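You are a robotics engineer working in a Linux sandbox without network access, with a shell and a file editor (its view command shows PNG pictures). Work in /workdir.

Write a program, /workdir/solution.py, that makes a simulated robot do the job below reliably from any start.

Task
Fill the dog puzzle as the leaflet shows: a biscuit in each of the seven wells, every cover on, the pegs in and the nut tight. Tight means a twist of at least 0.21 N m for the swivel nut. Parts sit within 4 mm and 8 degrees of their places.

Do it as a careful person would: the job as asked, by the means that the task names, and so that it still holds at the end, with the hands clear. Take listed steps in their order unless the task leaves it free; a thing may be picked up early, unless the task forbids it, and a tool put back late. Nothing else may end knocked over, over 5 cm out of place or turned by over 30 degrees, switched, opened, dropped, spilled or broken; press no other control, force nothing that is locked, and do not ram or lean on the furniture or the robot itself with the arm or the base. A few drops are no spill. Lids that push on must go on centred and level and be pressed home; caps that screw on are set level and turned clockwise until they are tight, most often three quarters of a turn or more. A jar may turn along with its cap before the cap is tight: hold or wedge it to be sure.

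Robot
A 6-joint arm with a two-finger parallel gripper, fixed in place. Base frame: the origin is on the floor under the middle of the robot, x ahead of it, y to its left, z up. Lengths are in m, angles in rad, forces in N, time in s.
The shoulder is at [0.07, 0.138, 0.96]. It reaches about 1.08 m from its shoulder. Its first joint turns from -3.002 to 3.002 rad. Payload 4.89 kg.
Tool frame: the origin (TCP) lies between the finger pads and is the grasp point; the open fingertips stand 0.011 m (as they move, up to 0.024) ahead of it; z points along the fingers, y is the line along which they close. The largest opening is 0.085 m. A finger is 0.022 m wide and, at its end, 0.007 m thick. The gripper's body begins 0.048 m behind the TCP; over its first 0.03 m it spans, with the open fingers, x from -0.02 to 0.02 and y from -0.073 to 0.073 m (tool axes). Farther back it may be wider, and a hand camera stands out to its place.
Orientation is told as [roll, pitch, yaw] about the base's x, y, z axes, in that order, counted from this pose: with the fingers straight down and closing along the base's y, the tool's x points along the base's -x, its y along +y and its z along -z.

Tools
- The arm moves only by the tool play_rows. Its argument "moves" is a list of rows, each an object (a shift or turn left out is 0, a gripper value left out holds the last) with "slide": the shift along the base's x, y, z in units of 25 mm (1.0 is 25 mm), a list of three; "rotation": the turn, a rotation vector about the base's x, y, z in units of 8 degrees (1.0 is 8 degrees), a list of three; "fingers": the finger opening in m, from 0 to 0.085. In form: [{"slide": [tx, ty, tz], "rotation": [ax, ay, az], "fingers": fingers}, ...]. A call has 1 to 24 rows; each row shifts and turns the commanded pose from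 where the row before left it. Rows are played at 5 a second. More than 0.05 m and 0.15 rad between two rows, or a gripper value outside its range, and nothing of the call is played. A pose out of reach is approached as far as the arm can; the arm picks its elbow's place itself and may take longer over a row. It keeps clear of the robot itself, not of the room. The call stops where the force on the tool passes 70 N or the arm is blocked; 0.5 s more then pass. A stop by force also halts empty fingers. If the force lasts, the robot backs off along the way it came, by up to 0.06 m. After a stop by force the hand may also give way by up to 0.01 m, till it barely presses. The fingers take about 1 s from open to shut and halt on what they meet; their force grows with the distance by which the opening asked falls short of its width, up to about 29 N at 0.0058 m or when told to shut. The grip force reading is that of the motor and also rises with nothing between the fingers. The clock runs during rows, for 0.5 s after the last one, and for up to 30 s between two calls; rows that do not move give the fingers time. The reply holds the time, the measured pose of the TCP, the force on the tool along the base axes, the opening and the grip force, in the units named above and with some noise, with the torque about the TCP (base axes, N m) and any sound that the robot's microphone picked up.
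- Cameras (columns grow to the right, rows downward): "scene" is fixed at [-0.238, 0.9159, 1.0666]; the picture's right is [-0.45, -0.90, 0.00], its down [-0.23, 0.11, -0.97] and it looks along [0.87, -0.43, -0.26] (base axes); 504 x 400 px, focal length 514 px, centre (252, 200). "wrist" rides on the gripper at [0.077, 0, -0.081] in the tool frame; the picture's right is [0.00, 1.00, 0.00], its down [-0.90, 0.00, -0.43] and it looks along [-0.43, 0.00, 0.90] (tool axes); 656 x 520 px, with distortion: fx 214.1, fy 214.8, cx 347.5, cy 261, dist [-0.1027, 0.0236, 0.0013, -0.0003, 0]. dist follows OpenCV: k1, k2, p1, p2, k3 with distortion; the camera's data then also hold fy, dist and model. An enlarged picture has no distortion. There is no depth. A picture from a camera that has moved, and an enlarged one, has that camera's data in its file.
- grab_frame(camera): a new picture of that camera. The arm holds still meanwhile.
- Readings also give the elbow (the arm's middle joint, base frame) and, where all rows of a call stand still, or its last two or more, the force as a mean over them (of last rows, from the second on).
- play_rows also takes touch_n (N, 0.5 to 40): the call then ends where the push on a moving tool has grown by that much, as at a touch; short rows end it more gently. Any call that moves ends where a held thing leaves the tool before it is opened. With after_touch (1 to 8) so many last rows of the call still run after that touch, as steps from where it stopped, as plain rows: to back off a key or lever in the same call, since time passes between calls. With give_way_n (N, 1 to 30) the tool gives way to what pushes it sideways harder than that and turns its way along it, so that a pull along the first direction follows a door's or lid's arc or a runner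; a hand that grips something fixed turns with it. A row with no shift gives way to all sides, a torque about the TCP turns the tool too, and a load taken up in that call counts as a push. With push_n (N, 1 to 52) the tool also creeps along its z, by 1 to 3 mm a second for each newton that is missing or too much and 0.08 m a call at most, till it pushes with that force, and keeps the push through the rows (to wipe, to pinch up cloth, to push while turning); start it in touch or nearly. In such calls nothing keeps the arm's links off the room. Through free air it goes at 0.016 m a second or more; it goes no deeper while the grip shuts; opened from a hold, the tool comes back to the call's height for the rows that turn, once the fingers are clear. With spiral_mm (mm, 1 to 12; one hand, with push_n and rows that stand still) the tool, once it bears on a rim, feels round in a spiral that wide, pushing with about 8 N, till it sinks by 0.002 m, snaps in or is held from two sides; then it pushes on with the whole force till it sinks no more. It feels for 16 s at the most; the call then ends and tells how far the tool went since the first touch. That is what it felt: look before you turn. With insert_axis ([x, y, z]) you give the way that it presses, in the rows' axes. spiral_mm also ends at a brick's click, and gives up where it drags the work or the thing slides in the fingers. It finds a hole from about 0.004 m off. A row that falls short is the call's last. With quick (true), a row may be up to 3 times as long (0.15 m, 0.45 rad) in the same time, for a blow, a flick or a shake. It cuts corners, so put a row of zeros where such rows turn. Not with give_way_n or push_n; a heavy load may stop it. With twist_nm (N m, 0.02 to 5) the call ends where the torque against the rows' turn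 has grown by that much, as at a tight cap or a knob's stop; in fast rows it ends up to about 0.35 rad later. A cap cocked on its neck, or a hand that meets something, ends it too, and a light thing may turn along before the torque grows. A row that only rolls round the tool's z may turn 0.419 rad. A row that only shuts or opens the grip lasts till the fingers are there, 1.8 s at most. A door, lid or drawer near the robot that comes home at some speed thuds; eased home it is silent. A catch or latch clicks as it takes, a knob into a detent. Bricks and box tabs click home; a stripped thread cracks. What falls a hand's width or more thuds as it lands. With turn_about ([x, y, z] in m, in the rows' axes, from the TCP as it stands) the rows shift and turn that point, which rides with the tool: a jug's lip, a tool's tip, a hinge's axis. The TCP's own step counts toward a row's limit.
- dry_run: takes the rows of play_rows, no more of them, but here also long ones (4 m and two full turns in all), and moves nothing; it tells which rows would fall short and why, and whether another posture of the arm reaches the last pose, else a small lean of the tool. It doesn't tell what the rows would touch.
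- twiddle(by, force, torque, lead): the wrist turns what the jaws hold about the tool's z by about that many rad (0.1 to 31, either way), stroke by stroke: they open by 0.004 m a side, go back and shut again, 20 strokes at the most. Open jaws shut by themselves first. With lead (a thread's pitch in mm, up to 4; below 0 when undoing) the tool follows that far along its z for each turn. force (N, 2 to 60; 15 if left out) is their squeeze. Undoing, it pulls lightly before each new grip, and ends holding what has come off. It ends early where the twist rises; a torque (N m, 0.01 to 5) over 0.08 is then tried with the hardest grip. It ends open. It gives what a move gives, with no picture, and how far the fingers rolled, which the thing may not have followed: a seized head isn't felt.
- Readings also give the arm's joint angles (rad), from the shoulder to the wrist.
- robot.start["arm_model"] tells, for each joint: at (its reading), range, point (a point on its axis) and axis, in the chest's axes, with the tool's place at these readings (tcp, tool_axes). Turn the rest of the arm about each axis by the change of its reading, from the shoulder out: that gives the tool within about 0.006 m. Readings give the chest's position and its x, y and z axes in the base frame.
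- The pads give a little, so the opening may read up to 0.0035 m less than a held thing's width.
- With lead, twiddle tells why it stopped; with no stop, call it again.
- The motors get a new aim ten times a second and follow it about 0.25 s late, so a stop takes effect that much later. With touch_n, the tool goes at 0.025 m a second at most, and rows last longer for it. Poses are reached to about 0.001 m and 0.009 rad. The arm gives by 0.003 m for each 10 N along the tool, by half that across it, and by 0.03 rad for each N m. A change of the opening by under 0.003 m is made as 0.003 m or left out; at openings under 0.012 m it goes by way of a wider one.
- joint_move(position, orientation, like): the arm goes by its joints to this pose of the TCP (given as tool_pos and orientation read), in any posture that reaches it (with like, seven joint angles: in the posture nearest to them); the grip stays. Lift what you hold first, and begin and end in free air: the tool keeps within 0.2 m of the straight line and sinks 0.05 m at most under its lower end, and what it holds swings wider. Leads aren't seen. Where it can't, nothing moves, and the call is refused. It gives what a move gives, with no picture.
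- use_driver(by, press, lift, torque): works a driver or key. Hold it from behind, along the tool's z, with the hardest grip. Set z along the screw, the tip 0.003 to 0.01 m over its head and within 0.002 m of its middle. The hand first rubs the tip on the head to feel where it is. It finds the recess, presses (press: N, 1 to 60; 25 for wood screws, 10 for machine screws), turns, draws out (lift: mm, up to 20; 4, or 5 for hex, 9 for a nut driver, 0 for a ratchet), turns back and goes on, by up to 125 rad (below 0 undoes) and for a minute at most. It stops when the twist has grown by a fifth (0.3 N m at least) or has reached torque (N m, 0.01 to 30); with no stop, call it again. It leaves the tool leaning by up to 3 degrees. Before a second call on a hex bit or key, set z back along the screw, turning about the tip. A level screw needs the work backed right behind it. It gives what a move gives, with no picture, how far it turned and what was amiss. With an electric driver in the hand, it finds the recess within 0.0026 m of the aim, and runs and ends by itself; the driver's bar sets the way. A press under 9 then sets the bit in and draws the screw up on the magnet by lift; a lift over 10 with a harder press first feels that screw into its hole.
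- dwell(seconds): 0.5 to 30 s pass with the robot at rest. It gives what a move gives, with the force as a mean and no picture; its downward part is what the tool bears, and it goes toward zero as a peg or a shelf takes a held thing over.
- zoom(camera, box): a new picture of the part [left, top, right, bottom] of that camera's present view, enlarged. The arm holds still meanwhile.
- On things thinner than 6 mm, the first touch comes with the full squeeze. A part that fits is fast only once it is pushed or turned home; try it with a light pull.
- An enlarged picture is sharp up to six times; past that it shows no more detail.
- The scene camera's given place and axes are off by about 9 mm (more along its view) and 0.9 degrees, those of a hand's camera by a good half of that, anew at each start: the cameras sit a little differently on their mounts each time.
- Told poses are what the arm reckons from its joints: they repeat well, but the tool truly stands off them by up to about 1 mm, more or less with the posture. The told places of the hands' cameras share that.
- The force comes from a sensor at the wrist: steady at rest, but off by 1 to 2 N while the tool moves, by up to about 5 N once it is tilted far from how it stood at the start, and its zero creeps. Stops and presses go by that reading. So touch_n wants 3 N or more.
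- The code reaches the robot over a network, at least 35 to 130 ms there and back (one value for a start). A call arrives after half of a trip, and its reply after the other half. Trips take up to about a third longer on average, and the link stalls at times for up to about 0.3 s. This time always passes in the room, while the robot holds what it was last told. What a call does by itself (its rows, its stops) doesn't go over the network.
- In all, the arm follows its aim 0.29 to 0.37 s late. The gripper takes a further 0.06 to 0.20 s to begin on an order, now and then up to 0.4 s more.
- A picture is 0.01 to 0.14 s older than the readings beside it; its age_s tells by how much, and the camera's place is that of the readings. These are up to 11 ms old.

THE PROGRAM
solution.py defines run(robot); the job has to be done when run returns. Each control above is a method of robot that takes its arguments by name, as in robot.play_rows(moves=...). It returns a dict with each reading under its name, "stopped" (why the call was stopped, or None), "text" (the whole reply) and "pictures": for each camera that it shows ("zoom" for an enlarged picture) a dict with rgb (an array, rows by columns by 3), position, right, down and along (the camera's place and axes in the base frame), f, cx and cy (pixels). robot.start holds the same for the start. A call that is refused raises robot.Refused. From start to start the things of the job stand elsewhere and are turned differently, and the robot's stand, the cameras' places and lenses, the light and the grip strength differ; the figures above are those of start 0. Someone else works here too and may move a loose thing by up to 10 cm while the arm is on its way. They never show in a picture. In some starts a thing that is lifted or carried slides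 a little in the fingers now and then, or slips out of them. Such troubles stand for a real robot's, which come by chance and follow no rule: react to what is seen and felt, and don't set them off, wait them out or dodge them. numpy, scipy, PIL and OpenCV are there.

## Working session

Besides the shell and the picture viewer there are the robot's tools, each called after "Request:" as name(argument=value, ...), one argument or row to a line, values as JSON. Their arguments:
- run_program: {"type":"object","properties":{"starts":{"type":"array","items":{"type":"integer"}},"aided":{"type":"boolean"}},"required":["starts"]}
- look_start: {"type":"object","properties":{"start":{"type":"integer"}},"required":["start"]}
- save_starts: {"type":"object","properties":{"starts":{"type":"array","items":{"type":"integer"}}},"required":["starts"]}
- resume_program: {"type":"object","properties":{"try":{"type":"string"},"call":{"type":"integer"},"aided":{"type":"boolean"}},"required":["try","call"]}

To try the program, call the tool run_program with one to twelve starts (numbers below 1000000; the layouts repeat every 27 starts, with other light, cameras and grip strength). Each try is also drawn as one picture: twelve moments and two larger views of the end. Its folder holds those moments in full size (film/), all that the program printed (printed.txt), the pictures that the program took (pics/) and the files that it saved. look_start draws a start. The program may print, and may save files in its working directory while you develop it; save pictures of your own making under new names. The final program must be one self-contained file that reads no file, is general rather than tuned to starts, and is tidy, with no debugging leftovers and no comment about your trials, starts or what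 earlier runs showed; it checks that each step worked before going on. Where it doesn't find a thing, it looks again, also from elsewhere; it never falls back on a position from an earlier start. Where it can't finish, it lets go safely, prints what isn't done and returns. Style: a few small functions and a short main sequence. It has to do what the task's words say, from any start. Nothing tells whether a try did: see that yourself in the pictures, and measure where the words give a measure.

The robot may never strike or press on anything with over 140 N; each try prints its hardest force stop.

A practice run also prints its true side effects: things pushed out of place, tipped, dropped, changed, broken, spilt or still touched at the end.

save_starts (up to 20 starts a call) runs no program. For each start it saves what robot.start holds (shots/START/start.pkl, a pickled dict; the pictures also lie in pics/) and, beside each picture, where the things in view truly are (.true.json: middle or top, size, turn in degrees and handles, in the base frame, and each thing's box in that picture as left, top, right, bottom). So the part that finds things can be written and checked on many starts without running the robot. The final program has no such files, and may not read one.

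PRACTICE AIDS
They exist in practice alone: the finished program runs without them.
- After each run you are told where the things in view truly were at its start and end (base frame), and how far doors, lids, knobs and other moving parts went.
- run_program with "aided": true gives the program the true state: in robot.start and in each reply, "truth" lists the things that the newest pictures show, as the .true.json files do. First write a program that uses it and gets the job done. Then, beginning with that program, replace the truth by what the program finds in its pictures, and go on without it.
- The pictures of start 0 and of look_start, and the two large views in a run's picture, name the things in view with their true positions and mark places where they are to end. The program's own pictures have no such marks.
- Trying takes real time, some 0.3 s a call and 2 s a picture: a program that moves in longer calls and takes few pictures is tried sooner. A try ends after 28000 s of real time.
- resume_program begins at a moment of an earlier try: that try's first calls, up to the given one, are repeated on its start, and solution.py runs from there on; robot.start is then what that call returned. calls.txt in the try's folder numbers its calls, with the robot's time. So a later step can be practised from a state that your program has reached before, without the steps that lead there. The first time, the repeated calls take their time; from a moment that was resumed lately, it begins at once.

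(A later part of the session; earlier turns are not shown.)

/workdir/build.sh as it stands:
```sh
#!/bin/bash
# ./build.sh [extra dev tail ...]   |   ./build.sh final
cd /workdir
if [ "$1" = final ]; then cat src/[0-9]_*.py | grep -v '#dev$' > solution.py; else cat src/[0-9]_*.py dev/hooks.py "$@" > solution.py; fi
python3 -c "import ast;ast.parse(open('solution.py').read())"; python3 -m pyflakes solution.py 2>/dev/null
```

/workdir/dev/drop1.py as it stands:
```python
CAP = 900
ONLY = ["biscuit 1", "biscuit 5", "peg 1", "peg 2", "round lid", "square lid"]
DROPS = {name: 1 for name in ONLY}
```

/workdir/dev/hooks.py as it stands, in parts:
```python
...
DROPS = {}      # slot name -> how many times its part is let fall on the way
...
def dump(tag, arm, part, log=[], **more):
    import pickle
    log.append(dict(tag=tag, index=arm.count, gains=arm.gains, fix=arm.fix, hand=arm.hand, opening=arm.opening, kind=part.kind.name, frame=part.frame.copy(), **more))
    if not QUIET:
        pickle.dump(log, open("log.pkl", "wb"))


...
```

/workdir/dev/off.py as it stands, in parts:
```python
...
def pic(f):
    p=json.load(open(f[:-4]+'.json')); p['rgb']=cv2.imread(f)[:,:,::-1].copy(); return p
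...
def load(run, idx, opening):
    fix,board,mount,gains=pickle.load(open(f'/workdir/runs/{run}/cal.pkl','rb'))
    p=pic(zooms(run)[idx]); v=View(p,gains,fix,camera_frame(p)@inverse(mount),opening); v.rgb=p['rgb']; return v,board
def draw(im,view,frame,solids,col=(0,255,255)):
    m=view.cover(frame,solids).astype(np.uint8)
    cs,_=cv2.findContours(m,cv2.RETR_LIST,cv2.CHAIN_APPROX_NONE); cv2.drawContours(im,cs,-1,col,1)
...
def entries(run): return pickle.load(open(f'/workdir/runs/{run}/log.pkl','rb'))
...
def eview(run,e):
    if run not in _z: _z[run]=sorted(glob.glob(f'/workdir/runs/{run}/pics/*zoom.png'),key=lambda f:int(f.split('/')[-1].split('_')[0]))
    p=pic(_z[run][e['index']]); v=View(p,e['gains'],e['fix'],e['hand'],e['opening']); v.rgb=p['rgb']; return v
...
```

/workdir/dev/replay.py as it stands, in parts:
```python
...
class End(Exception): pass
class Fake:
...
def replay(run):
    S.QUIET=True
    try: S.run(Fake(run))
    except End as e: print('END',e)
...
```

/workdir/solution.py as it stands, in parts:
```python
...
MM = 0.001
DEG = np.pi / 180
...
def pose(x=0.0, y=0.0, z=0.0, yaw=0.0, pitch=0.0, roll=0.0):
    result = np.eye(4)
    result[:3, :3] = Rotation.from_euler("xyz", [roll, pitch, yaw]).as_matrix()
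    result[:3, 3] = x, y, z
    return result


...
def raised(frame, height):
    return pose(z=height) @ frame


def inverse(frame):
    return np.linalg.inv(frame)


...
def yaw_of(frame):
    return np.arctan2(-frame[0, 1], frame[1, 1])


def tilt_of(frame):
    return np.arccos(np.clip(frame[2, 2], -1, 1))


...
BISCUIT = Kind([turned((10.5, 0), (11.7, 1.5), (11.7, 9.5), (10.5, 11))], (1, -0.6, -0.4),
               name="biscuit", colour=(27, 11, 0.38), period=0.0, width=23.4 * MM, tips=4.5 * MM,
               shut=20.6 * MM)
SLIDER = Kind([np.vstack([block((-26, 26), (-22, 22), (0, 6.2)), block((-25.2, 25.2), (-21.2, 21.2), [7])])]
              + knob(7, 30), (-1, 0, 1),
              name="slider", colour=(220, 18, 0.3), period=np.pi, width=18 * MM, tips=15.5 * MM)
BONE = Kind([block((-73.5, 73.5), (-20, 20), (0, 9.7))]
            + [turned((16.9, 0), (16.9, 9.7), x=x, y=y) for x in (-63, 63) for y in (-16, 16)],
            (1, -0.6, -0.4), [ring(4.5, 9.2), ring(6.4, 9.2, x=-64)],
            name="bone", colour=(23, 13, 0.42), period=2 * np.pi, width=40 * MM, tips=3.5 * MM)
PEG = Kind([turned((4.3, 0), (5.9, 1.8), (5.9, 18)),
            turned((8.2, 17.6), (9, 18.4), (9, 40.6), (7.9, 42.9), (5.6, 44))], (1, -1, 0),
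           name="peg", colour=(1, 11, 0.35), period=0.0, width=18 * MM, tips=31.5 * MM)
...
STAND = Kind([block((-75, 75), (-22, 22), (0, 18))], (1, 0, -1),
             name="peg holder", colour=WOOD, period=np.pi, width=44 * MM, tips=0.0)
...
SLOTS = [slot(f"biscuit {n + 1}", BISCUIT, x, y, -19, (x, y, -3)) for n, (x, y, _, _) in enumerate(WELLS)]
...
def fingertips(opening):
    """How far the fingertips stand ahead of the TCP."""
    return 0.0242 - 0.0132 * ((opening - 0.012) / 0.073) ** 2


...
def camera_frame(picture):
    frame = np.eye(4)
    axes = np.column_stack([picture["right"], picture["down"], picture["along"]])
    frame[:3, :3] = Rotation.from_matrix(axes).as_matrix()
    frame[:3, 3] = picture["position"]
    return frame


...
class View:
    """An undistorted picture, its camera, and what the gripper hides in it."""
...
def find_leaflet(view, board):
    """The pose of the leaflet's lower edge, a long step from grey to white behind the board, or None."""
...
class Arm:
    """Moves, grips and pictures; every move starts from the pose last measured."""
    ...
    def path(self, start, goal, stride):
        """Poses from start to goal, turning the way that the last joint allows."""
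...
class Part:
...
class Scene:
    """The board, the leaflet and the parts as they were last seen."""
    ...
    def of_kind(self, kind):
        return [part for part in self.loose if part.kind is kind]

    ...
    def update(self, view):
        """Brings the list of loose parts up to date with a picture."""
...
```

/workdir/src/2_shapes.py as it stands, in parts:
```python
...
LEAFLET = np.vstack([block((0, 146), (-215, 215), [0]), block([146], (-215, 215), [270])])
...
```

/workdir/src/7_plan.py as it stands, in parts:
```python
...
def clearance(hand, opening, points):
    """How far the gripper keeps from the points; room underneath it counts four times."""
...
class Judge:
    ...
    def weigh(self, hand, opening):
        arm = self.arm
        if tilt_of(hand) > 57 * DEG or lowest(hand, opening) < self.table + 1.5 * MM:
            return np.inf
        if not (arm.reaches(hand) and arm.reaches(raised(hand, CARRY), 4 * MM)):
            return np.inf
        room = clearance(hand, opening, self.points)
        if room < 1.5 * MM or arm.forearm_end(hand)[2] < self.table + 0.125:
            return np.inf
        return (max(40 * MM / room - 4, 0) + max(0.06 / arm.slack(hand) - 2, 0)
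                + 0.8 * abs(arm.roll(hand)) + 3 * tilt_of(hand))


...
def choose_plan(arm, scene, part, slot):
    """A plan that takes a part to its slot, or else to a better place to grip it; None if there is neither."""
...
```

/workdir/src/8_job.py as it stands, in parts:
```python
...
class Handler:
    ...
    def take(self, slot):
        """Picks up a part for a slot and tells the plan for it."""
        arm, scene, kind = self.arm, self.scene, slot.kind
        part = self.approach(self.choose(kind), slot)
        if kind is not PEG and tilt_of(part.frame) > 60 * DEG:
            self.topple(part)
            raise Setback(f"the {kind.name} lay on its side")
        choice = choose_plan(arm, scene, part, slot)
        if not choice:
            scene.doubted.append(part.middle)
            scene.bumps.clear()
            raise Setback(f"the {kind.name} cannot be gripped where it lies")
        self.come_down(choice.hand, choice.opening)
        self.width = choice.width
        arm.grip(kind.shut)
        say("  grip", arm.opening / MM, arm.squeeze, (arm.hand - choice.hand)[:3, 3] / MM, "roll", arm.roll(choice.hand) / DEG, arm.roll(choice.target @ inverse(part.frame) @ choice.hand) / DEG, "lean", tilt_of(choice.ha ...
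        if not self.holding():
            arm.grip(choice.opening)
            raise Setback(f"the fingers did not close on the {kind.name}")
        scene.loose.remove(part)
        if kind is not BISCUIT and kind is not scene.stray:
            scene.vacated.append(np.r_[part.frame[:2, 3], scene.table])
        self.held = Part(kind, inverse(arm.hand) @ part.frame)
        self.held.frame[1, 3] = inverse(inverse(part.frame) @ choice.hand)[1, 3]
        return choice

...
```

```bash
cd /workdir; python3 - <<'E'
def sub(f,a,b,n=1):
    s=open(f).read(); assert s.count(a)>=1,(f,a); open(f,'w').write(s.replace(a,b,n))
sub('src/8_job.py','inverse(inverse(part.frame) @ choice.hand)[1, 3]','(inverse(choice.hand) @ part.frame)[1, 3]')
sub('src/7_plan.py','room = clearance(hand, opening, self.points)','room = min(clearance(raised(hand, z), opening, self.points) for z in np.arange(0, 0.05 * tilt_of(hand) + MM, 0.012))')
E
cat > dev/lint.py <<'E'
import symtable,builtins,ast,re
src=open('/workdir/solution.py').read(); top=symtable.symtable(src,'s','exec')
defined={s.get_name() for s in top.get_symbols() if s.is_assigned() or s.is_imported() or s.is_namespace()}
used=set()
def walk(t):
    for s in t.get_symbols():
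        if s.is_referenced() and (s.is_global() or t is top):
            used.add(s.get_name())
            if s.get_name() not in defined and not hasattr(builtins,s.get_name()): print('undefined',s.get_name(),t.get_name())
    for c in t.get_children(): walk(c)
walk(top); print('unused',sorted(defined-used-{'run'}))
tree=ast.parse(src); attrs={n.attr for n in ast.walk(tree) if isinstance(n,ast.Attribute)}
print('unused methods',[f.name for c in tree.body if isinstance(c,ast.ClassDef) for f in c.body if isinstance(f,ast.FunctionDef) and f.name not in attrs and not f.name.startswith('__')])
E
sed -i 's/; python3 -m pyflakes solution.py 2>\/dev\/null/; python3 dev\/lint.py/' build.sh; ./build.sh dev/drop1.py
cat > dev/t4.py <<'E'
import sys,time; sys.path.insert(0,'/workdir/dev')
from off import *
run='013_start7'; es=entries(run); e0=es[0]; Z=sorted(glob.glob(f'/workdir/runs/{run}/pics/*zoom.png'),key=lambda f:int(f.split('/')[-1].split('_')[0]))
class R: start=pickle.load(open('/workdir/shots/7/start.pkl','rb'))
S.CAP=1e9; S.QUIET=True
arm=Arm(R); board=[e for e in es if 'board' in e][0]['board']
def V(i,op=0.02):
    p=pic(Z[i]); return View(p,e0['gains'],e0['fix'],camera_frame(p)@inverse(arm.mount),op)
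views=[V(i) for i in range(7,13)]
sc=Scene(board,find_leaflet(views[3],board))
for v in views: sc.update(v)
for e in es:
    if e['tag']=='seen' and e['index']<66: sc.update(eview(run,e))
print([(round(p.score,2),np.round(p.middle,3).tolist(),round(yaw_of(p.frame)/DEG)) for p in sc.of_kind(STAND)])
sc.loose=[p for p in sc.loose if p.kind not in (PEG,SLIDER,BONE,BISCUIT)]; sc.done=SLOTS[:12]
sc.vacated=[np.array([.387,.393,sc.table]),np.array([.681,.277,sc.table])]
slot=SLOTS[12]
for fr in [pose(.7897,.4185,.749,-171*DEG,90*DEG)]+[pose(.45,.28,.749,y*DEG,90*DEG) for y in range(0,360,45)]:
    part=Part(PEG,fr); t=time.time(); c=choose_plan(arm,sc,part,slot)
    print(round(time.time()-t,1), c and (c.direct,c.width,c.opening,np.round((inverse(fr)@c.hand@pose(z=5*MM-fingertips(c.width)))[:3,3]/MM,1),round(tilt_of(c.hand)/DEG),round(tilt_of(c.target@inverse(fr)@c.hand)/DEG)))
E
python3 dev/t4.py
```

```text
unused ['_', '_note']
unused methods []
[(np.float64(0.91), [0.747, 0.37, 0.749], 135)]
1.1 (False, 0.018000000000000002, 0.032, array([ 0., -0., 12.]), 0, 0)
4.3 (True, 0.018000000000000002, 0.032, array([-6.,  0., 35.]), 50, 40)
2.4 (False, 0.018000000000000002, 0.032, array([ 0.,  0., 12.]), 0, 0)
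2.8 (False, 0.012, 0.026000000000000002, array([0., 0., 5.]), 0, 0)
4.6 (True, 0.018000000000000002, 0.032, array([-6., -0., 35.]), 55, 35)
3.8 (True, 0.018000000000000002, 0.032, array([-4., -0., 35.]), 40, 50)
3.6 (True, 0.018000000000000002, 0.032, array([-4.,  0., 35.]), 40, 50)
3.9 (True, 0.018000000000000002, 0.032, array([-6., -0., 35.]), 55, 35)
4.0 (True, 0.018000000000000002, 0.032, array([-6.,  0., 35.]), 55, 35)
```

Request:
run_program(
  starts=[1,3,5,6],
)

```text
start 1: the program ran to its end; ended at 876 s after 497 calls; force stops 0; side effects: none; picture: runs/014_start1/film.png
truly, at the start (base frame, m): dog puzzle board middle [0.599, 0.511, 0.765], turned -41.0 degrees; dog biscuit middle [0.329, 0.849, 0.749], turned -25.0 degrees; dog biscuit middle [0.367, 0.81, 0.749], turned -5.0 degrees; dog biscuit middle [0.405, 0.772, 0.749], turned 15.0 degrees; dog biscuit middle [0.443, 0.733, 0.749], turned 35.0 degrees; dog biscuit middle [0.386, 0.867, 0.749], turned 55.0 degrees; dog biscuit middle [0.424, 0.828, 0.749], turned 75.0 degrees; dog biscuit middle [0.462, 0.79, 0.749], turned 95.0 degrees; puzzle slider middle [0.999, 0.384, 0.755], turned -138.0 degrees; puzzle slider middle [0.932, 0.222, 0.755], turned 34.0 degrees; swivel bone middle [0.351, 0.614, 0.745], turned 50.0 degrees; locking peg middle [0.825, 0.361, 0.762], turned 127.0 degrees; locking peg middle [0.74, 0.162, 0.762], turned 139.0 degrees; locking peg middle [0.846, 0.054, 0.762], turned 166.0 degrees; round lid middle [0.801, 0.553, 0.757], turned 62.0 degrees; square lid middle [0.727, 0.633, 0.757], turned 115.0 degrees
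truly, at the end (base frame, m): dog puzzle board middle [0.599, 0.511, 0.765], turned -41.0 degrees; dog biscuit middle [0.329, 0.849, 0.749], turned -25.0 degrees; dog biscuit middle [0.367, 0.81, 0.749], turned -5.0 degrees; dog biscuit middle [0.405, 0.772, 0.749], turned 15.0 degrees; dog biscuit middle [0.589, 0.437, 0.757], turned 6.0 degrees; dog biscuit middle [0.386, 0.867, 0.749], turned 55.0 degrees; dog biscuit middle [0.424, 0.828, 0.749], turned 75.0 degrees; dog biscuit middle [0.679, 0.527, 0.753], turned 72.0 degrees; puzzle slider middle [0.999, 0.384, 0.755], turned -138.0 degrees; puzzle slider middle [0.932, 0.222, 0.755], turned 34.0 degrees; swivel bone middle [0.351, 0.614, 0.745], turned 50.0 degrees; locking peg middle [0.773, 0.447, 0.749], turned -48.0 degrees; locking peg middle [0.618, 0.413, 0.771], turned -172.0 degrees; locking peg middle [0.499, 0.517, 0.771], turned -143.0 degrees; round lid middle [0.801, 0.553, 0.757], turned 62.0 degrees; square lid middle [0.727, 0.633, 0.757], turned 115.0 degrees
biscuit 1: the biscuit slipped out of the fingers
biscuit 5: the biscuit slipped out of the fingers
peg 1: the peg slipped out of the fingers
peg 1: the peg cannot be gripped where it lies
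peg 2: the peg slipped out of the fingers
round lid: no round lid was found
round lid: no round lid was found
round lid: no round lid was found
round lid: no round lid was found
round lid: no round lid was found
round lid: no round lid was found
round lid: no round lid was found
round lid: no round lid was found
round lid: no round lid was found
round lid: no round lid was found
round lid: no round lid was found
round lid: no round lid was found
round lid: no round lid was found
round lid: no round lid was found
Stopped: round lid could not be put in
Not done: round lid, square lid.

start 3: the program ran to its end; ended at 509 s after 292 calls; force stops 0; side effects: none; picture: runs/014_start3/film.png
truly, at the start (base frame, m): dog puzzle board middle [0.494, 0.584, 0.765], turned -136.0 degrees; dog biscuit middle [0.299, 0.89, 0.749], turned -28.0 degrees; dog biscuit middle [0.335, 0.85, 0.749], turned -8.0 degrees; dog biscuit middle [0.372, 0.81, 0.749], turned 12.0 degrees; dog biscuit middle [0.408, 0.77, 0.749], turned 32.0 degrees; dog biscuit middle [0.357, 0.906, 0.749], turned 52.0 degrees; dog biscuit middle [0.393, 0.866, 0.749], turned 72.0 degrees; dog biscuit middle [0.429, 0.826, 0.749], turned 92.0 degrees; puzzle slider middle [0.561, 0.413, 0.755], turned 167.0 degrees; puzzle slider middle [0.647, 0.467, 0.755], turned 40.0 degrees; swivel bone middle [0.28, 0.662, 0.745], turned -17.0 degrees; locking peg middle [0.922, 0.557, 0.762], turned 35.0 degrees; locking peg middle [0.801, 0.221, 0.762], turned -72.0 degrees; locking peg middle [0.633, 0.371, 0.762], turned -37.0 degrees; round lid middle [0.702, 0.242, 0.757], turned -75.0 degrees; square lid middle [0.537, 0.322, 0.757], turned -93.0 degrees
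truly, at the end (base frame, m): dog puzzle board middle [0.494, 0.584, 0.765], turned -136.0 degrees; dog biscuit middle [0.299, 0.89, 0.749], turned -28.0 degrees; dog biscuit middle [0.335, 0.85, 0.749], turned -8.0 degrees; dog biscuit middle [0.372, 0.81, 0.749], turned 12.0 degrees; dog biscuit middle [0.357, 0.906, 0.749], turned 52.0 degrees; dog biscuit middle [0.393, 0.866, 0.749], turned 72.0 degrees; dog biscuit middle [0.422, 0.601, 0.757], turned 122.0 degrees; puzzle slider middle [0.558, 0.415, 0.755], turned 170.0 degrees; puzzle slider middle [0.647, 0.467, 0.755], turned 40.0 degrees; swivel bone middle [0.28, 0.662, 0.745], turned -17.0 degrees; locking peg middle [0.508, 0.684, 0.771], turned 98.0 degrees; locking peg middle [0.801, 0.221, 0.762], turned -72.0 degrees; locking peg middle [0.394, 0.575, 0.771], turned 37.0 degrees; round lid middle [0.502, 0.503, 0.778], turned -46.0 degrees; square lid middle [0.434, 0.518, 0.778], turned -47.0 degrees; hexagonal lid middle [0.723, 0.367, 0.757], turned -147.0 degrees
biscuit 5: the biscuit slipped out of the fingers
biscuit 5: the fingers did not close on the biscuit
biscuit 1: the biscuit slipped out of the fingers
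peg 1: the peg slipped out of the fingers
peg 2: the peg slipped out of the fingers
round lid: the round lid slipped out of the fingers
square lid: the square lid slipped out of the fingers
The puzzle is filled and closed.

start 5: the program ran to its end; ended at 520 s after 286 calls; force stops 0; side effects: none; picture: runs/014_start5/film.png
truly, at the start (base frame, m): dog puzzle board middle [0.446, 0.544, 0.765], turned -46.0 degrees; dog biscuit middle [0.173, 0.851, 0.749], turned -12.0 degrees; dog biscuit middle [0.219, 0.823, 0.749], turned 8.0 degrees; dog biscuit middle [0.265, 0.795, 0.749], turned 28.0 degrees; dog biscuit middle [0.311, 0.767, 0.749], turned 48.0 degrees; dog biscuit middle [0.224, 0.882, 0.749], turned 68.0 degrees; dog biscuit middle [0.27, 0.854, 0.749], turned 88.0 degrees; dog biscuit middle [0.316, 0.826, 0.749], turned 108.0 degrees; puzzle slider middle [0.316, 0.453, 0.755], turned 37.0 degrees; puzzle slider middle [0.648, 0.571, 0.755], turned 8.0 degrees; swivel bone middle [0.13, 0.69, 0.745], turned 117.0 degrees; locking peg middle [0.854, 0.493, 0.762], turned -32.0 degrees; locking peg middle [0.369, 0.427, 0.762], turned -124.0 degrees; locking peg middle [0.727, 0.249, 0.762], turned -154.0 degrees; round lid middle [0.501, 0.738, 0.757], turned -108.0 degrees; square lid middle [0.663, 0.222, 0.757], turned 127.0 degrees
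truly, at the end (base frame, m): dog puzzle board middle [0.45, 0.514, 0.765], turned -45.0 degrees; dog biscuit middle [0.173, 0.851, 0.749], turned -12.0 degrees; dog biscuit middle [0.219, 0.823, 0.749], turned 8.0 degrees; dog biscuit middle [0.53, 0.523, 0.753], turned -4.0 degrees; dog biscuit middle [0.433, 0.44, 0.757], turned 43.0 degrees; dog biscuit middle [0.224, 0.882, 0.749], turned 68.0 degrees; dog biscuit middle [0.27, 0.854, 0.749], turned 88.0 degrees; dog biscuit middle [0.316, 0.826, 0.749], turned 108.0 degrees; puzzle slider middle [0.316, 0.453, 0.755], turned 37.0 degrees; puzzle slider middle [0.648, 0.571, 0.755], turned 8.0 degrees; swivel bone middle [0.13, 0.69, 0.745], turned 117.0 degrees; locking peg middle [0.875, 0.457, 0.749], turned 30.0 degrees; locking peg middle [0.385, 0.391, 0.749], turned -157.0 degrees; locking peg middle [0.46, 0.415, 0.771], turned -124.0 degrees; round lid middle [0.501, 0.738, 0.757], turned -108.0 degrees; square lid middle [0.663, 0.222, 0.757], turned 127.0 degrees
biscuit 1: the biscuit slipped out of the fingers
biscuit 5: the biscuit slipped out of the fingers
peg 1: the peg slipped out of the fingers
peg 1: the peg cannot be gripped where it lies
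peg 2: the peg slipped out of the fingers
peg 2: the peg cannot be gripped where it lies
peg 2: the peg cannot be gripped where it lies
peg 2: the peg cannot be gripped where it lies
peg 2: the peg cannot be gripped where it lies
peg 2: the peg cannot be gripped where it lies
peg 2: the peg cannot be gripped where it lies
peg 2: the peg cannot be gripped where it lies
peg 2: the peg cannot be gripped where it lies
peg 2: the peg cannot be gripped where it lies
peg 2: the peg cannot be gripped where it lies
peg 2: the peg cannot be gripped where it lies
peg 2: the peg cannot be gripped where it lies
peg 2: the peg cannot be gripped where it lies
Stopped: peg 2 could not be put in
Not done: peg 2, round lid, square lid.

start 6: the program ran to its end; ended at 764 s after 339 calls; force stops 0; side effects: none; picture: runs/014_start6/film.png
truly, at the start (base frame, m): dog puzzle board middle [0.595, 0.574, 0.765], turned -39.0 degrees; dog biscuit middle [0.338, 0.877, 0.749], turned -28.0 degrees; dog biscuit middle [0.373, 0.836, 0.749], turned -8.0 degrees; dog biscuit middle [0.409, 0.796, 0.749], turned 12.0 degrees; dog biscuit middle [0.445, 0.756, 0.749], turned 32.0 degrees; dog biscuit middle [0.395, 0.892, 0.749], turned 52.0 degrees; dog biscuit middle [0.431, 0.851, 0.749], turned 72.0 degrees; dog biscuit middle [0.467, 0.811, 0.749], turned 92.0 degrees; puzzle slider middle [0.538, 0.382, 0.755], turned -172.0 degrees; puzzle slider middle [0.785, 0.327, 0.755], turned -126.0 degrees; swivel bone middle [0.245, 0.728, 0.745], turned 156.0 degrees; locking peg middle [0.753, 0.629, 0.762], turned 166.0 degrees; locking peg middle [0.682, 0.254, 0.762], turned 18.0 degrees; locking peg middle [0.887, 0.502, 0.762], turned -170.0 degrees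; round lid middle [0.408, 0.518, 0.757], turned 154.0 degrees; square lid middle [0.691, 0.336, 0.757], turned 111.0 degrees
truly, at the end (base frame, m): dog puzzle board middle [0.595, 0.574, 0.765], turned -39.0 degrees; dog biscuit middle [0.338, 0.877, 0.749], turned -28.0 degrees; dog biscuit middle [0.373, 0.836, 0.749], turned -8.0 degrees; dog biscuit middle [0.409, 0.796, 0.749], turned 12.0 degrees; dog biscuit middle [0.586, 0.503, 0.757], turned 4.0 degrees; dog biscuit middle [0.395, 0.892, 0.749], turned 52.0 degrees; dog biscuit middle [0.431, 0.851, 0.749], turned 72.0 degrees; dog biscuit middle [0.675, 0.592, 0.753], turned 65.0 degrees; puzzle slider middle [0.538, 0.382, 0.755], turned -172.0 degrees; puzzle slider middle [0.785, 0.327, 0.755], turned -126.0 degrees; swivel bone middle [0.245, 0.728, 0.745], turned 156.0 degrees; locking peg middle [0.618, 0.475, 0.775], turned 160.0 degrees; locking peg middle [0.671, 0.588, 0.77], turned -177.0 degrees; locking peg middle [0.622, 0.605, 0.776], turned 117.0 degrees; round lid middle [0.408, 0.518, 0.757], turned 154.0 degrees; square lid middle [0.691, 0.336, 0.757], turned 111.0 degrees
biscuit 1: the biscuit slipped out of the fingers
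biscuit 5: the biscuit slipped out of the fingers
peg 1: the peg slipped out of the fingers
peg 1: the peg cannot be gripped where it lies
peg 1: the peg does not go in
peg 1: the peg does not go in
peg 1: the peg cannot be gripped where it lies
peg 1: the peg does not go in
peg 1: the peg cannot be gripped where it lies
peg 1: the peg cannot be gripped where it lies
peg 1: the peg cannot be gripped where it lies
peg 1: the peg cannot be gripped where it lies
peg 1: the peg cannot be gripped where it lies
peg 1: the peg cannot be gripped where it lies
peg 1: the peg cannot be gripped where it lies
peg 1: the peg cannot be gripped where it lies
Stopped: peg 1 could not be put in
Not done: peg 1, peg 2, round lid, square lid.
```

```bash
cd /workdir; for s in 1 5; do echo == $s; grep -v -e '^  board' -e '^  well' runs/014_start$s/log.txt | sed 's/np.float64//g; s/  */ /g' | cut -c1-170 | awk '!s[$0]++' | head -75; done
```

```text
== 1
cal [-0.05 -1.01 -5.25] [0.5991 0.5109 0.767 ] -41.31 0.8
biscuit 1 27
 seen [0.4432 0.7332 0.7435] -0. 0.8 0.89
 grip 22.8 4.9 [ 0.1716 -0.6264 -0.4621] roll -8.08 20.41 lean 0. 0. True
 INJECTED 1 5
 STOP injected
 LOST [0.4726 0.6731 0.8439] 20.4 0.
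 SETBACK the biscuit slipped out of the fingers
biscuit 1 59
 search [((0.78), [0.462, 0.79, 0.749]), ((0.89), [0.442, 0.735, 0.749]), ((0.82), [0.405, 0.772, 0.749]), ((0.78), [0.329, 0.849, 0.749]), ((0.77), [0.368, 0.811, 0.749]
 seen [0.4416 0.735 0.7435] -0. 0.89 0.98
 grip 22.8 4.9 [0.12 0.01 0.04] roll 21.75 20.41 lean 0. 0. True
 held [ 0.3 -0.73 0. -0. 0. 0. 0.94] [ 0.3 -0.83 -0.04 -1.23 0.16 -0. 0.94]
 down [0.5431 0.1394 0.2109] [0.8 0.3 0.5]
biscuit 5 94
 seen [0.462 0.7895 0.7435] 0. 0.78 0.98
 grip 23.1 5.4 [-0.4157 0.3795 -0.2621] roll 5.68 2.83 lean 0. 0. True
 INJECTED 9 13
 LOST [0.68 0.5255 0.8443] 20.4 0.
biscuit 5 113
 search [((0.78), [0.329, 0.849, 0.749]), ((0.96), [0.405, 0.772, 0.749]), ((0.96), [0.367, 0.81, 0.749]), ((0.76), [0.424, 0.829, 0.749]), ((0.76), [0.386, 0.867, 0.749]
 seen [0.5975 0.6214 0.767 ] -0. 0.96 0.96
 grip 23.1 5. [ 0.0916 0.2228 -0.6493] roll 5.25 2.82 lean 0. 0. True
 held [ 0.65 -0.84 0.01 -0. 0. 0. 0.98] [ 2.43 -0.65 -2.04 0.97 -3.44 0.03 1. ]
 down [ 0.1063 0.5995 -0.1343] [-0.4 -0.3 0.1]
peg 1 137
 seen [0.8243 0.3606 0.74 ] 0. 0.92 0.97
 grip 17.7 26.8 [ 0.0303 -0.0627 -0.9941] roll -1.13 23.31 lean 0. 0. True
 INJECTED 3 7
 LOST [0.706 0.3897 0.8705] 0. 19.7
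 SETBACK the peg slipped out of the fingers
peg 1 154
 placed peg 1 [4.14 0.07] 0. 0.25
 placed peg 2 [-3.09 0.17] -0. 0.26
 search [((0.91), [0.847, 0.053, 0.767]), ((0.9), [0.74, 0.161, 0.767]), ((0.7), [0.771, 0.442, 0.749])]
 seen [0.7852 0.4657 0.7465] -120. 0.7 0.26
 examined [0.7584 0.4293 0.7502] 49.67 91.59 0.74
 SETBACK the peg cannot be gripped where it lies
peg 1 174
 seen [0.7392 0.1611 0.74 ] -0. 0.9 0.95
 grip 17.7 27. [ 0.4041 0.1356 -0.5942] roll -2.27 23.3 lean 0. 0. True
 held [ 0.07 -0.81 0. 0. -0. 0. 0.86] [ 0.4 -0.71 -0.65 0.23 0.37 -0. 0.87]
 down [ 0.8154 -0.6791 -0.2127] [0.5 0.2 0.6]
 press [ 0.9154 -0.5791 -0.2127] [-2.9 -1.5 13.2]
 placed peg 1 [ 0.7 -0.53] -0. 0.72
peg 2 206
 seen [0.8464 0.0534 0.74 ] -0. 0.91 0.94
 grip 17.7 27.2 [-0.1015 -0.736 -0.6943] roll 5.9 10.57 lean 0. 0. True
 LOST [0.8047 0.1076 0.8712] 0. 21.8
peg 2 223
 placed peg 2 [-3.2 -0.16] 0. 0.27
 search [(1.0, [0.776, 0.45, 0.749]), ((0.94), [0.846, 0.05, 0.767])]
 seen [0.8463 0.0503 0.7399] -0. 0.94 0.97
 grip 17.7 26.7 [0.844 0.0398 0.1843] roll 6.13 10.49 lean 0. 0. True
 held [ 0.1 -0.23 -0. 0. -0. -0. 0.83] [ 0.44 0.29 -0.59 1.24 0.18 0. 0.97]
 down [ 0.2758 0.2631 -0.7579] [-0.3 0. 0.5]
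 press [ 0.2758 0.3631 -0.7579] [-2.1 -2.2 13. ]
 placed peg 2 [-0.38 -0.63] -0. 0.78
round lid 262
 search []
 SETBACK no round lid was found
round lid 301
round lid 344
round lid 388
round lid 433
round lid 476
round lid 520
round lid 563
round lid 608
round lid 651
round lid 694
round lid 737
round lid 782
round lid 826
== 5
cal [-1.66 -1.5 -7.32] [0.4465 0.5435 0.7679] -45.82 0.69
biscuit 1 28
 seen [0.3123 0.767 0.7444] -0. 0.77 0.91
 grip 22.9 5.3 [ 0.1382 0.2015 -0.0317] roll -2.24 5.34 lean 0. 0. True
 INJECTED 11 14
 STOP injected
 LOST [0.4317 0.4714 0.8454] 20. 0.1
 SETBACK the biscuit slipped out of the fingers
biscuit 1 61
 search [((0.74), [0.224, 0.883, 0.75]), ((0.74), [0.173, 0.852, 0.75]), ((0.78), [0.265, 0.795, 0.75]), ((0.77), [0.22, 0.823, 0.75]), ((0.74), [0.316, 0.826, 0.75]), ((
 seen [0.4139 0.5007 0.7678] -0. 0.96 0.
 examined [0.4128 0.4974 0.781 ] -32.71 0.65 0.91
 grip 23.2 6.6 [-0.163 -0.5677 -0.4925] roll 0.6 8.32 lean 0.65 0. True
 held [ 0.51 -0.65 0. -0. 0. 0. 0.86] [ 1.68 -0.67 -1.45 -1.79 -1.07 0.01 0.96]
 down [ 0.1465 0.121 -0.8172] [ 0.2 -1.1 0.1]
biscuit 5 112
 seen [0.2662 0.7952 0.7444] 0. 0.78 0.89
 grip 23.2 7.2 [-0.3808 -0.1346 -0.2317] roll -6.08 -7.45 lean 0. 0. True
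 INJECTED 1 5
 LOST [0.3141 0.7459 0.8448] 20.3 0.
biscuit 5 129
 search [((0.72), [0.27, 0.855, 0.75]), ((0.88), [0.267, 0.794, 0.75]), ((0.77), [0.22, 0.823, 0.75]), ((0.74), [0.224, 0.883, 0.75]), ((0.74), [0.173, 0.852, 0.75]), ((0
 seen [0.2677 0.7941 0.7443] 0. 0.88 0.92
 grip 23.2 6. [ 0.2812 -0.5168 -0.7042] roll -5.95 -7.48 lean 0. 0. True
 held [ 0.98 -0.45 0. -0. 0. -0. 0.94] [ 2. -0.41 -1.22 -0.09 -1.66 -0.01 1. ]
 down [0.0949 0.283 0.1142] [ 0.2 -0.4 -0.5]
peg 1 157
 seen [0.3698 0.4269 0.7409] 0. 0.94 0.87
 grip 17.6 21.8 [-0.0385 -0.6977 -0.4647] roll 5.67 12.17 lean 0. 0. True
 INJECTED 2 6
 LOST [0.4616 0.4138 0.8721] 0. 17.7
 SETBACK the peg slipped out of the fingers
peg 1 173
 placed peg 1 [4.19 0.22] -0. 0.27
 placed peg 2 [-4.33 -0.33] 0. 0.27
 search [((0.85), [0.728, 0.249, 0.768]), ((0.75), [0.855, 0.493, 0.768]), ((0.85), [0.389, 0.387, 0.75])]
 seen [0.3756 0.4102 0.7482] -60. 0.85 0.34
 examined [0.3777 0.411 0.7507] -66.24 91.89 0.95
 SETBACK the peg cannot be gripped where it lies
peg 1 192
 seen [0.7282 0.2486 0.7409] 0. 0.85 0.98
 grip 17.6 21.3 [-0.5153 0.323 -0.1641] roll 5.41 12.05 lean 0. 0. True
 held [ 0.17 -0.5 -0. 0. -0. 0. 0.93] [ 0.96 -0.36 -1.33 0.16 0.5 -0. 0.92]
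 down [ 0.01 0.65 -0.03] [ 0.3 -0.7 -0.8]
 press [ 0.11 0.65 -0.03] [-2.9 -2.6 13.8]
 placed peg 1 [-0.29 0.03] -0. 0.79
peg 2 222
 seen [0.8556 0.4928 0.7409] 0. 0.75 0.97
 grip 17.6 21.9 [ 0.1405 -0.5117 -0.7088] roll 6.71 12.21 lean 8. 8. True
 LOST [0.7524 0.4976 0.8721] 0. 17.6
peg 2 239
 placed peg 2 [-4.19 -0.35] 0. 0.26
 search [(1.0, [0.388, 0.386, 0.75])]
 seen [0.3782 0.4112 0.7496] -66.24 1. 0.95
 examined [0.3776 0.411 0.7505] -66.25 91.44 0.8
peg 2 262
 seen [0.3784 0.4113 0.749 ] -66.25 1. 0.97
 examined [0.3777 0.4109 0.7508] -66.02 91.85 0.8
peg 2 282
 search [(1.0, [0.389, 0.386, 0.75])]
 seen [0.3792 0.4117 0.7467] -66.02 1. 0.87
 examined [0.3776 0.4111 0.7506] -66.41 91.57 0.93
peg 2 303
 search [(1.0, [0.388, 0.387, 0.75])]
 seen [0.378 0.4113 0.75 ] -66.41 1. 1.
 examined [0.3776 0.411 0.7507] -66.45 91.07 0.85
peg 2 324
 seen [0.3797 0.412 0.7453] -66.45 1. 0.83
 examined [0.3777 0.4109 0.751 ] -66.26 91.89 0.91
peg 2 345
 seen [0.3783 0.4112 0.7494] -66.26 1. 1.
 examined [0.3776 0.4109 0.751 ] -66.24 91.7 0.91
peg 2 366
 seen [0.3786 0.4114 0.7487] -66.24 1. 0.94
 examined [0.3777 0.4111 0.7507] -66.37 91.91 0.81
```

```bash
cd /workdir; grep -v -e '^  well' runs/014_start6/log.txt | sed 's/np.float64//g; s/  */ /g' | cut -c1-170 | sed -n '/^peg 1/,$p' | head -90; echo; grep -e '^  board' runs/014_start5/log.txt; cat > dev/t5.py <<'E'
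import sys; sys.path.insert(0,'/workdir/dev')
from replay import *
run=sys.argv[1]
S.DROPS.clear(); S.say=lambda *a:None
old=S.find_leaflet
def fl(view,board):
    r=old(view,board); print('leaflet',None if r is None else (np.round(r[:3,3],3),yaw_of(r)/DEG)); 
    f=Fk.Z[Fk.z-3]; im=cv2.imread(f); draw(im,view,r,[LEAFLET]); cv2.imwrite('/workdir/view/a.png',im); raise End('x')
S.find_leaflet=fl; S.QUIET=True; Fk=Fake(run)
try: S.run(Fk)
except End: pass
E
python3 dev/t5.py 014_start1
```

```text
peg 1 145
 seen [0.7533 0.6281 0.7404] 0. 0.9 0.95
 grip 17.6 30.4 [ 0.3312 -0.1356 0.1906] roll -4.11 6.14 lean 8. 8. True
 INJECTED 8 10
 STOP injected
 LOST [0.6154 0.4749 0.8719] 0. 24.7
 SETBACK the peg slipped out of the fingers
peg 1 162
 placed peg 1 [ 2.85 -3.36] 0. 0.31
 placed peg 2 [-3.29 -0.66] -0. 0.27
 search [((0.86), [0.683, 0.253, 0.767]), ((0.83), [0.888, 0.501, 0.767]), ((0.85), [0.614, 0.471, 0.783])]
 seen [0.6281 0.4951 0.7772] -120. 0.82 0.23
 examined [0.6319 0.4934 0.7732] -127.8 84.41 0.92
 SETBACK the peg cannot be gripped where it lies
peg 1 181
 seen [0.8868 0.501 0.7404] 0. 0.83 0.91
 grip 17.6 29.3 [-0.1562 -0.3695 0.2975] roll 7.34 23.25 lean 17. 17. True
 held [ 1.17 0.42 -0.36 0. 0. -0. 0.96] [ 1.31 0.63 -0.8 1.09 0.34 -0.34 0.99]
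 board [ 0.57 -0.5 ] 0.05 0.69
 down [ 1.21 0.17 19.76] [-0.7 0.2 0.6]
 SPIRAL [-1.99 -0.63 18.16] [0.6 2.3 7.5]
 press [-1.99 -0.63 18.16] [0.6 2.3 7.5]
 held [ 1.14 2.56 -0.35 0. 0. -0. 0.35] [-0.95 3.08 2.01 0.97 3.13 -0.3 0.4 ]
 board [-0.37 0.23] -0.01 0.69
 down [ 0.27 -0.34 18.29] [-0.8 0.4 0.6]
 SPIRAL [-0.93 -2.14 18.29] [1.3 2.9 8.5]
 press [-0.93 -2.14 18.29] [1.3 2.9 8.5]
 held [ 2.54 2.4 -0.79 0. 0. -0. 0.32] [-1.56 3.02 2.51 0.64 3.59 -0.19 0.37]
 board [ 0.08 -0.25] -0.06 0.68
 down [ 0.08 -0.38 18.53] [-1.4 0.6 1.1]
 SPIRAL [ 0.78 -2.18 18.03] [3.1 4.6 9.6]
 press [ 0.78 -2.18 18.03] [3.1 4.6 9.6]
 SETBACK the peg does not go in
peg 1 291
 held [ 1.41 2.37 -0.43 -0. 0. 0. 0.31] [-0.29 6.07 -4.43 7.17 0.36 -2.25 0.27]
 put down [ 0.56 0.28 -1.17] [-1.2 -0.2 0.3]
 seen [0.6294 0.5543 0.7672] 0. 1. 0.9
 grip 17.6 30. [-0.4679 -0.5869 0.1818] roll -5.21 -161.7 lean 22. 22. True
 held [ 0.9 0.38 -0.36 0. 0. -0. 0.72] [ 0.13 0.83 1.15 1.36 -0.64 -0.56 0.99]
 board [-0.18 0.23] 0.02 0.79
 down [-1.86 -1.35 21.81] [1.3 1.8 0.5]
 SPIRAL [ 0.14 0.05 18.51] [1.4 0.9 6.5]
 press [ 0.14 0.05 18.51] [1.4 0.9 6.5]
 held [ 3.61 -3.2 -1.52 -0. 0. 0. 0.33] [ 2.08 -4.92 -0.13 -3.99 1.18 1.61 0.36]
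 board [ 0.03 -0.06] -0.02 0.78
 down [ 0.4 0.23 18.8 ] [1.6 1.7 0.3]
 SPIRAL [ 0.2 1.43 18. ] [ 1.3 -1.1 9.3]
 press [ 0.2 1.43 18. ] [ 1.3 -1.1 9.3]
 held [ 2.41 -0.69 -0.97 0. -0. -0. 0.25] [ 1.55 3.82 -2.15 4.29 8.96 -1.42 0.29]
 board [0.03 0.11] 0. 0.82
 down [ 0.09 -0.64 18.62] [2.8 1.4 1.2]
 SPIRAL [ 1.79 1.26 18.02] [0.8 0.1 6.8]
 press [ 1.79 1.26 18.02] [0.8 0.1 6.8]
 SETBACK the peg does not go in
peg 1 406
 held [ 1.83 1.53 -0.67 0. -0. -0. 0.23] [-0.52 2.49 2.06 -0.58 6.14 0.42 0.45]
 put down [ 1.01 0.68 -1.54] [-2.6 -0.1 1. ]
 seen [0.6542 0.5866 0.7747] 180. 0.87 0.34
 examined [0.6533 0.5822 0.7766] 173.08 90.74 0.97
 SETBACK the peg cannot be gripped where it lies
peg 1 439
 seen [0.6819 0.2532 0.7401] -0. 0.93 0.97
 grip 17.6 29.8 [-0.4643 -0.1492 -0.4737] roll 5.16 -161.72 lean 22. 22. True
 held [ 0.78 0.05 -0.32 0. 0. -0. 0.93] [ 0.31 0.26 0.75 0.8 -0.67 -0.33 0.94]
 board [-0.15 0.12] -0. 0.77
 down [ 0.37 -0.44 21.91] [1.7 1.9 0. ]
 SPIRAL [ 0.27 -1.24 19.11] [3.8 4. 8.7]
 press [ 0.27 -1.24 19.11] [3.8 4. 8.7]
 held [ 4.71 -0.82 -1.91 0. 0. -0. 0.22] [-2.07 -6.04 -3.49 -6.66 7.56 2.7 0.33]
 board [ 0.05 -0.31] -0.03 0.76
 down [ 0.77 -0.45 19.12] [2.1 1.5 0.9]
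 SPIRAL [ 2.37 1.15 18.62] [0.4 0.2 8. ]
 press [ 2.37 1.15 18.62] [0.4 0.2 8. ]
 held [ 5.68 -0.64 -2.31 0. 0. -0. 0.18] [ 0.51 -6.04 -8.44 -6.78 9.83 2.76 0.3 ]
 board [-0.16 0.27] 0.01 0.78
 down [-0.21 0.43 19.14] [2.2 0.6 1.8]
 SPIRAL [ 3.69 0.63 18.94] [2.5 2.3 7. ]
 press [ 3.69 0.63 18.94] [2.5 2.3 7. ]
 SETBACK the peg does not go in
peg 1 558
 held [ 2.98 0.8 -1.21 0. -0. -0. 0.28] [-0.91 2.06 2.38 2.5 6.96 -1.02 0.28]
 put down [ 0.42 0.5 -1.16] [-1.9 -0.1 0.7]
 seen [0.652 0.5634 0.7943] 60. 0.77 0.34
 examined [0.6641 0.5675 0.7751] 69.91 101.13 0.8
 SETBACK the peg cannot be gripped where it lies
peg 1 591
 seen [0.6423 0.6165 0.7755] -150. 0.9 0.42
 examined [0.6427 0.615 0.7768] -153.09 90.77 0.91
 SETBACK the peg cannot be gripped where it lies
peg 1 610

  board [0.69 0.55] -0. 0.71
  board [0.74 0.22] 0.05 0.92
  board [ 0.19 -0.01] 0.06 0.77
leaflet (array([0.802, 0.451, 0.74 ]), np.float64(43.937047296349384))
```

View /workdir/view/a.png

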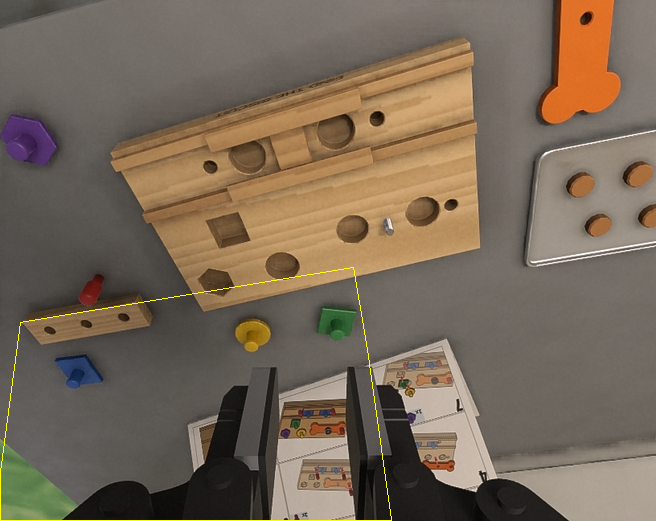

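```bash
cd /workdir; grep -v -e '^  well' -e '^  board' runs/014_start3/log.txt | sed 's/np.float64//g; s/  */ /g' | cut -c1-150 | sed -n '/^biscuit 5/,$p' | grep -v -e INJ -e STOP -e 'slipped' | head -80; cat > dev/t6.py <<'E'
import sys; sys.path.insert(0,'/workdir/dev')
from replay import *
run=sys.argv[1]
S.DROPS.clear(); S.say=lambda *a:None
old=S.choose_plan; cases=[]
def cp(arm,scene,part,slot):
    r=old(arm,scene,part,slot)
    if r is None:
        import copy; a=copy.copy(arm); a.robot=None
        pickle.dump((a,scene.board,scene.leaflet,[(p.kind.name,p.frame,p.score) for p in scene.loose if p is not part],[s.name for s in scene.done],part.kind.name,part.frame,slot.name),open(f'/tmp/case_{run}.pkl','wb')); raise End('x')
    return r
S.choose_plan=cp
replay(run)
E
for r in 1 5 6; do python3 dev/t6.py 014_start$r | tail -1; done
```

```text
biscuit 5 27
 seen [0.4086 0.7709 0.7444] 0. 0.74 0.96
 grip 22.6 8. [-0.0314 0.0494 -0.6042] roll 18.46 6.55 lean 0. 0. True
 LOST [0.4707 0.5927 0.8448] 21.1 0.1
biscuit 5 52
 search [((0.75), [0.358, 0.906, 0.75]), ((0.71), [0.3, 0.89, 0.75]), ((0.73), [0.337, 0.851, 0.75]), ((0.91), [0.436, 0.696, 0.75]), ((0.75), [0.394,
 seen [0.4362 0.697 0.7444] -0. 0.91 0.85
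 grip 21.1 0.3 [ 0.68 -0.01 0.93] roll 83.11 6.57 lean 0. 0. True
 SETBACK the fingers did not close on the biscuit
biscuit 5 74
 seen [0.4365 0.6978 0.7444] -0. 0.91 0.81
 grip 23. 8.3 [ 0.6939 0.3785 -0.5727] roll 83.09 6.57 lean 0. 0. True
 held [-0.36 1.66 0. -0. 0. -0. 0.53] [ 3.69 0.82 -5.26 -2.26 -1.81 -0.02 1. ]
 down [-1.27 -0.19 -0.28] [-0.6 0.2 0. ]
biscuit 1 94
 seen [0.4296 0.8266 0.7444] -0. 0.72 0.92
 grip 22.2 11.1 [-0.2796 0.353 -0.2041] roll 17.6 85.67 lean 0. 0. True
 LOST [0.4272 0.7419 0.8449] 20.7 0.
biscuit 1 121
 search [((0.75), [0.394, 0.866, 0.75]), ((0.87), [0.336, 0.851, 0.75]), ((0.86), [0.425, 0.829, 0.75]), ((0.75), [0.358, 0.906, 0.75]), ((0.75), [0.3
 seen [0.4246 0.8297 0.7443] 0. 0.86 0.92
 grip 22.6 6.8 [-0.811 0.2231 0.4993] roll 32.23 85.84 lean 0. 0. True
 held [-0.06 1. -0. 0. -0. 0. 0.76] [ 0.1 1.08 -0.13 1.23 -0.64 0.01 0.8 ]
 down [ 0.1783 -0.2274 0.5467] [-0.7 -0.2 0. ]
peg 1 158
 seen [0.6334 0.3719 0.7408] -0. 0.93 0.95
 grip 17.5 43.6 [ 0.4422 0.3871 -0.2859] roll -6.65 85.44 lean 0. 0. True
 LOST [0.5881 0.4103 0.8719] 0. 33.
peg 1 176
 placed peg 1 [ 0.72 -3.41] -0. 0.24
 placed peg 2 [-0. -0.] -0. 0.
 search [((0.87), [0.922, 0.555, 0.768]), ((0.84), [0.803, 0.22, 0.768]), ((0.86), [0.706, 0.408, 0.75])]
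 seen [0.6925 0.3847 0.752 ] 60. 0.86 0.35
 examined [0.6949 0.384 0.7511] 64.75 91.41 0.99
 grip 17.5 43.8 [-0.1746 -0.5698 -0.6231] roll 41.78 -89.06 lean 1.41 0. False
 held [ 0.01 1.06 -0.3 0. 0. 0. 1. ] [ 0.48 1. -1.13 -0. -0.31 0.26 1. ]
 put down [ 0.68 -0.31 -1.55] [-0.3 0.4 0.3]
peg 1 225
 seen [0.6258 0.3958 0.7483] -68.35 1. 0.91
 examined [0.6247 0.395 0.7505] -67.88 90.39 0.98
 grip 17.5 43.9 [0.1754 0.1694 0.2678] roll -72.8 -123.09 lean 45.39 45. True
 held [ 7.19 0.69 -7.28 -0. -0. 0. 0.56] [ 6.82 0.5 -5.26 -1. -7.81 0.95 0.71]
 down [ 0.25 -0.72 5.88] [ 1.7 -1.6 0.8]
 press [ 0.446 -0.8152 0.2827] [ 1.9 -6.6 13.6]
 placed peg 1 [0.47 2.72] -0. 0.54
 placed peg 1 [ 0.07 -0.25] -0. 0.95
peg 2 275
 seen [0.9224 0.557 0.7407] 0. 0.95 0.97
 grip 17.5 43.7 [-0.0765 -0.0749 -0.6647] roll 5.33 -8.25 lean 30. 30. False
 LOST [0.624 0.3693 0.8735] 0. 33.
peg 2 297
 placed peg 2 [-6.62 -2.56] 0. 0.32
 search [((0.91), [0.802, 0.221, 0.767]), ((0.73), [0.607, 0.402, 0.756])]
 seen [0.6254 0.4021 0.7744] 180. 0.71 0.17
 examined [0.5882 0.3981 0.7503] 14.33 90.96 0.98
 grip 17.9 43.7 [-0.14 0.03 -0.31] roll -10.45 -89.74 lean 0.96 0. False
 held [0.01 0.91 0.8 0. 0. 0. 0.97] [ 0.91 0.79 -0.54 0. -0.29 0.52 0.97]
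 put down [ 0.47 -0.79 1.12] [-0.4 0.6 0.1]
peg 2 343
 seen [0.6284 0.3961 0.7483] -60. 0.83 0.29
 examined [0.631 0.3974 0.7507] -67.95 91.07 0.98
 grip 17.5 43.6 [-0.2295 0.6894 0.2957] roll -72.84 -91.82 lean 46.07 45. True
 held [ 3.21 0.4 -3.17 -0. 0. 0. 0.76] [ 2.11 0.2 -1.28 -0.79 3.8 0.76 0.78]
 down [-0. -0.27 17.61] [-0.5 0. 0.7]
 SPIRAL [ 3.5 -1.77 -0.19] [-0.9 -0.8 0. ]
 press [ 3.4 -1.47 -0.39] [-2. -4.8 13.7]
 placed peg 2 [-1.73 4.11] 0. 0.52
 placed peg 2 [-0.22 -0.25] -0. 1.
round lid 400
 seen [0.7029 0.2431 0.7409] 0. 0.99 0.98
 grip 17.5 44. [-0.15 0.02 -0.14] roll 5.54 6.56 lean 0. 0. True
 LOST [0.6427 0.3213 0.8558] 0. 35.4
round lid 418
 placed round lid [-2.72 4.41] 0. 0.21
 search [((0.99), [0.705, 0.255, 0.752])]
 seen [0.7053 0.256 0.7407] 0. 0.99 0.96
 grip 17.5 43.4 [ 0.1 0.35 -0.03] roll 4.5 6.6 lean 0. 0. True
 held [ 0.35 0.99 -0. 0. -0. -0. 0.9 ] [ 0.42 1.01 0.91 0.13 -2.14 -0. 0.91]
 down [0.24 0.11 3.31] [-0.5 0.4 0.1]
 press [ 0.1387 0.3117 -0.0879] [-2. 1.7 14.2]
END x
END x
END x
```

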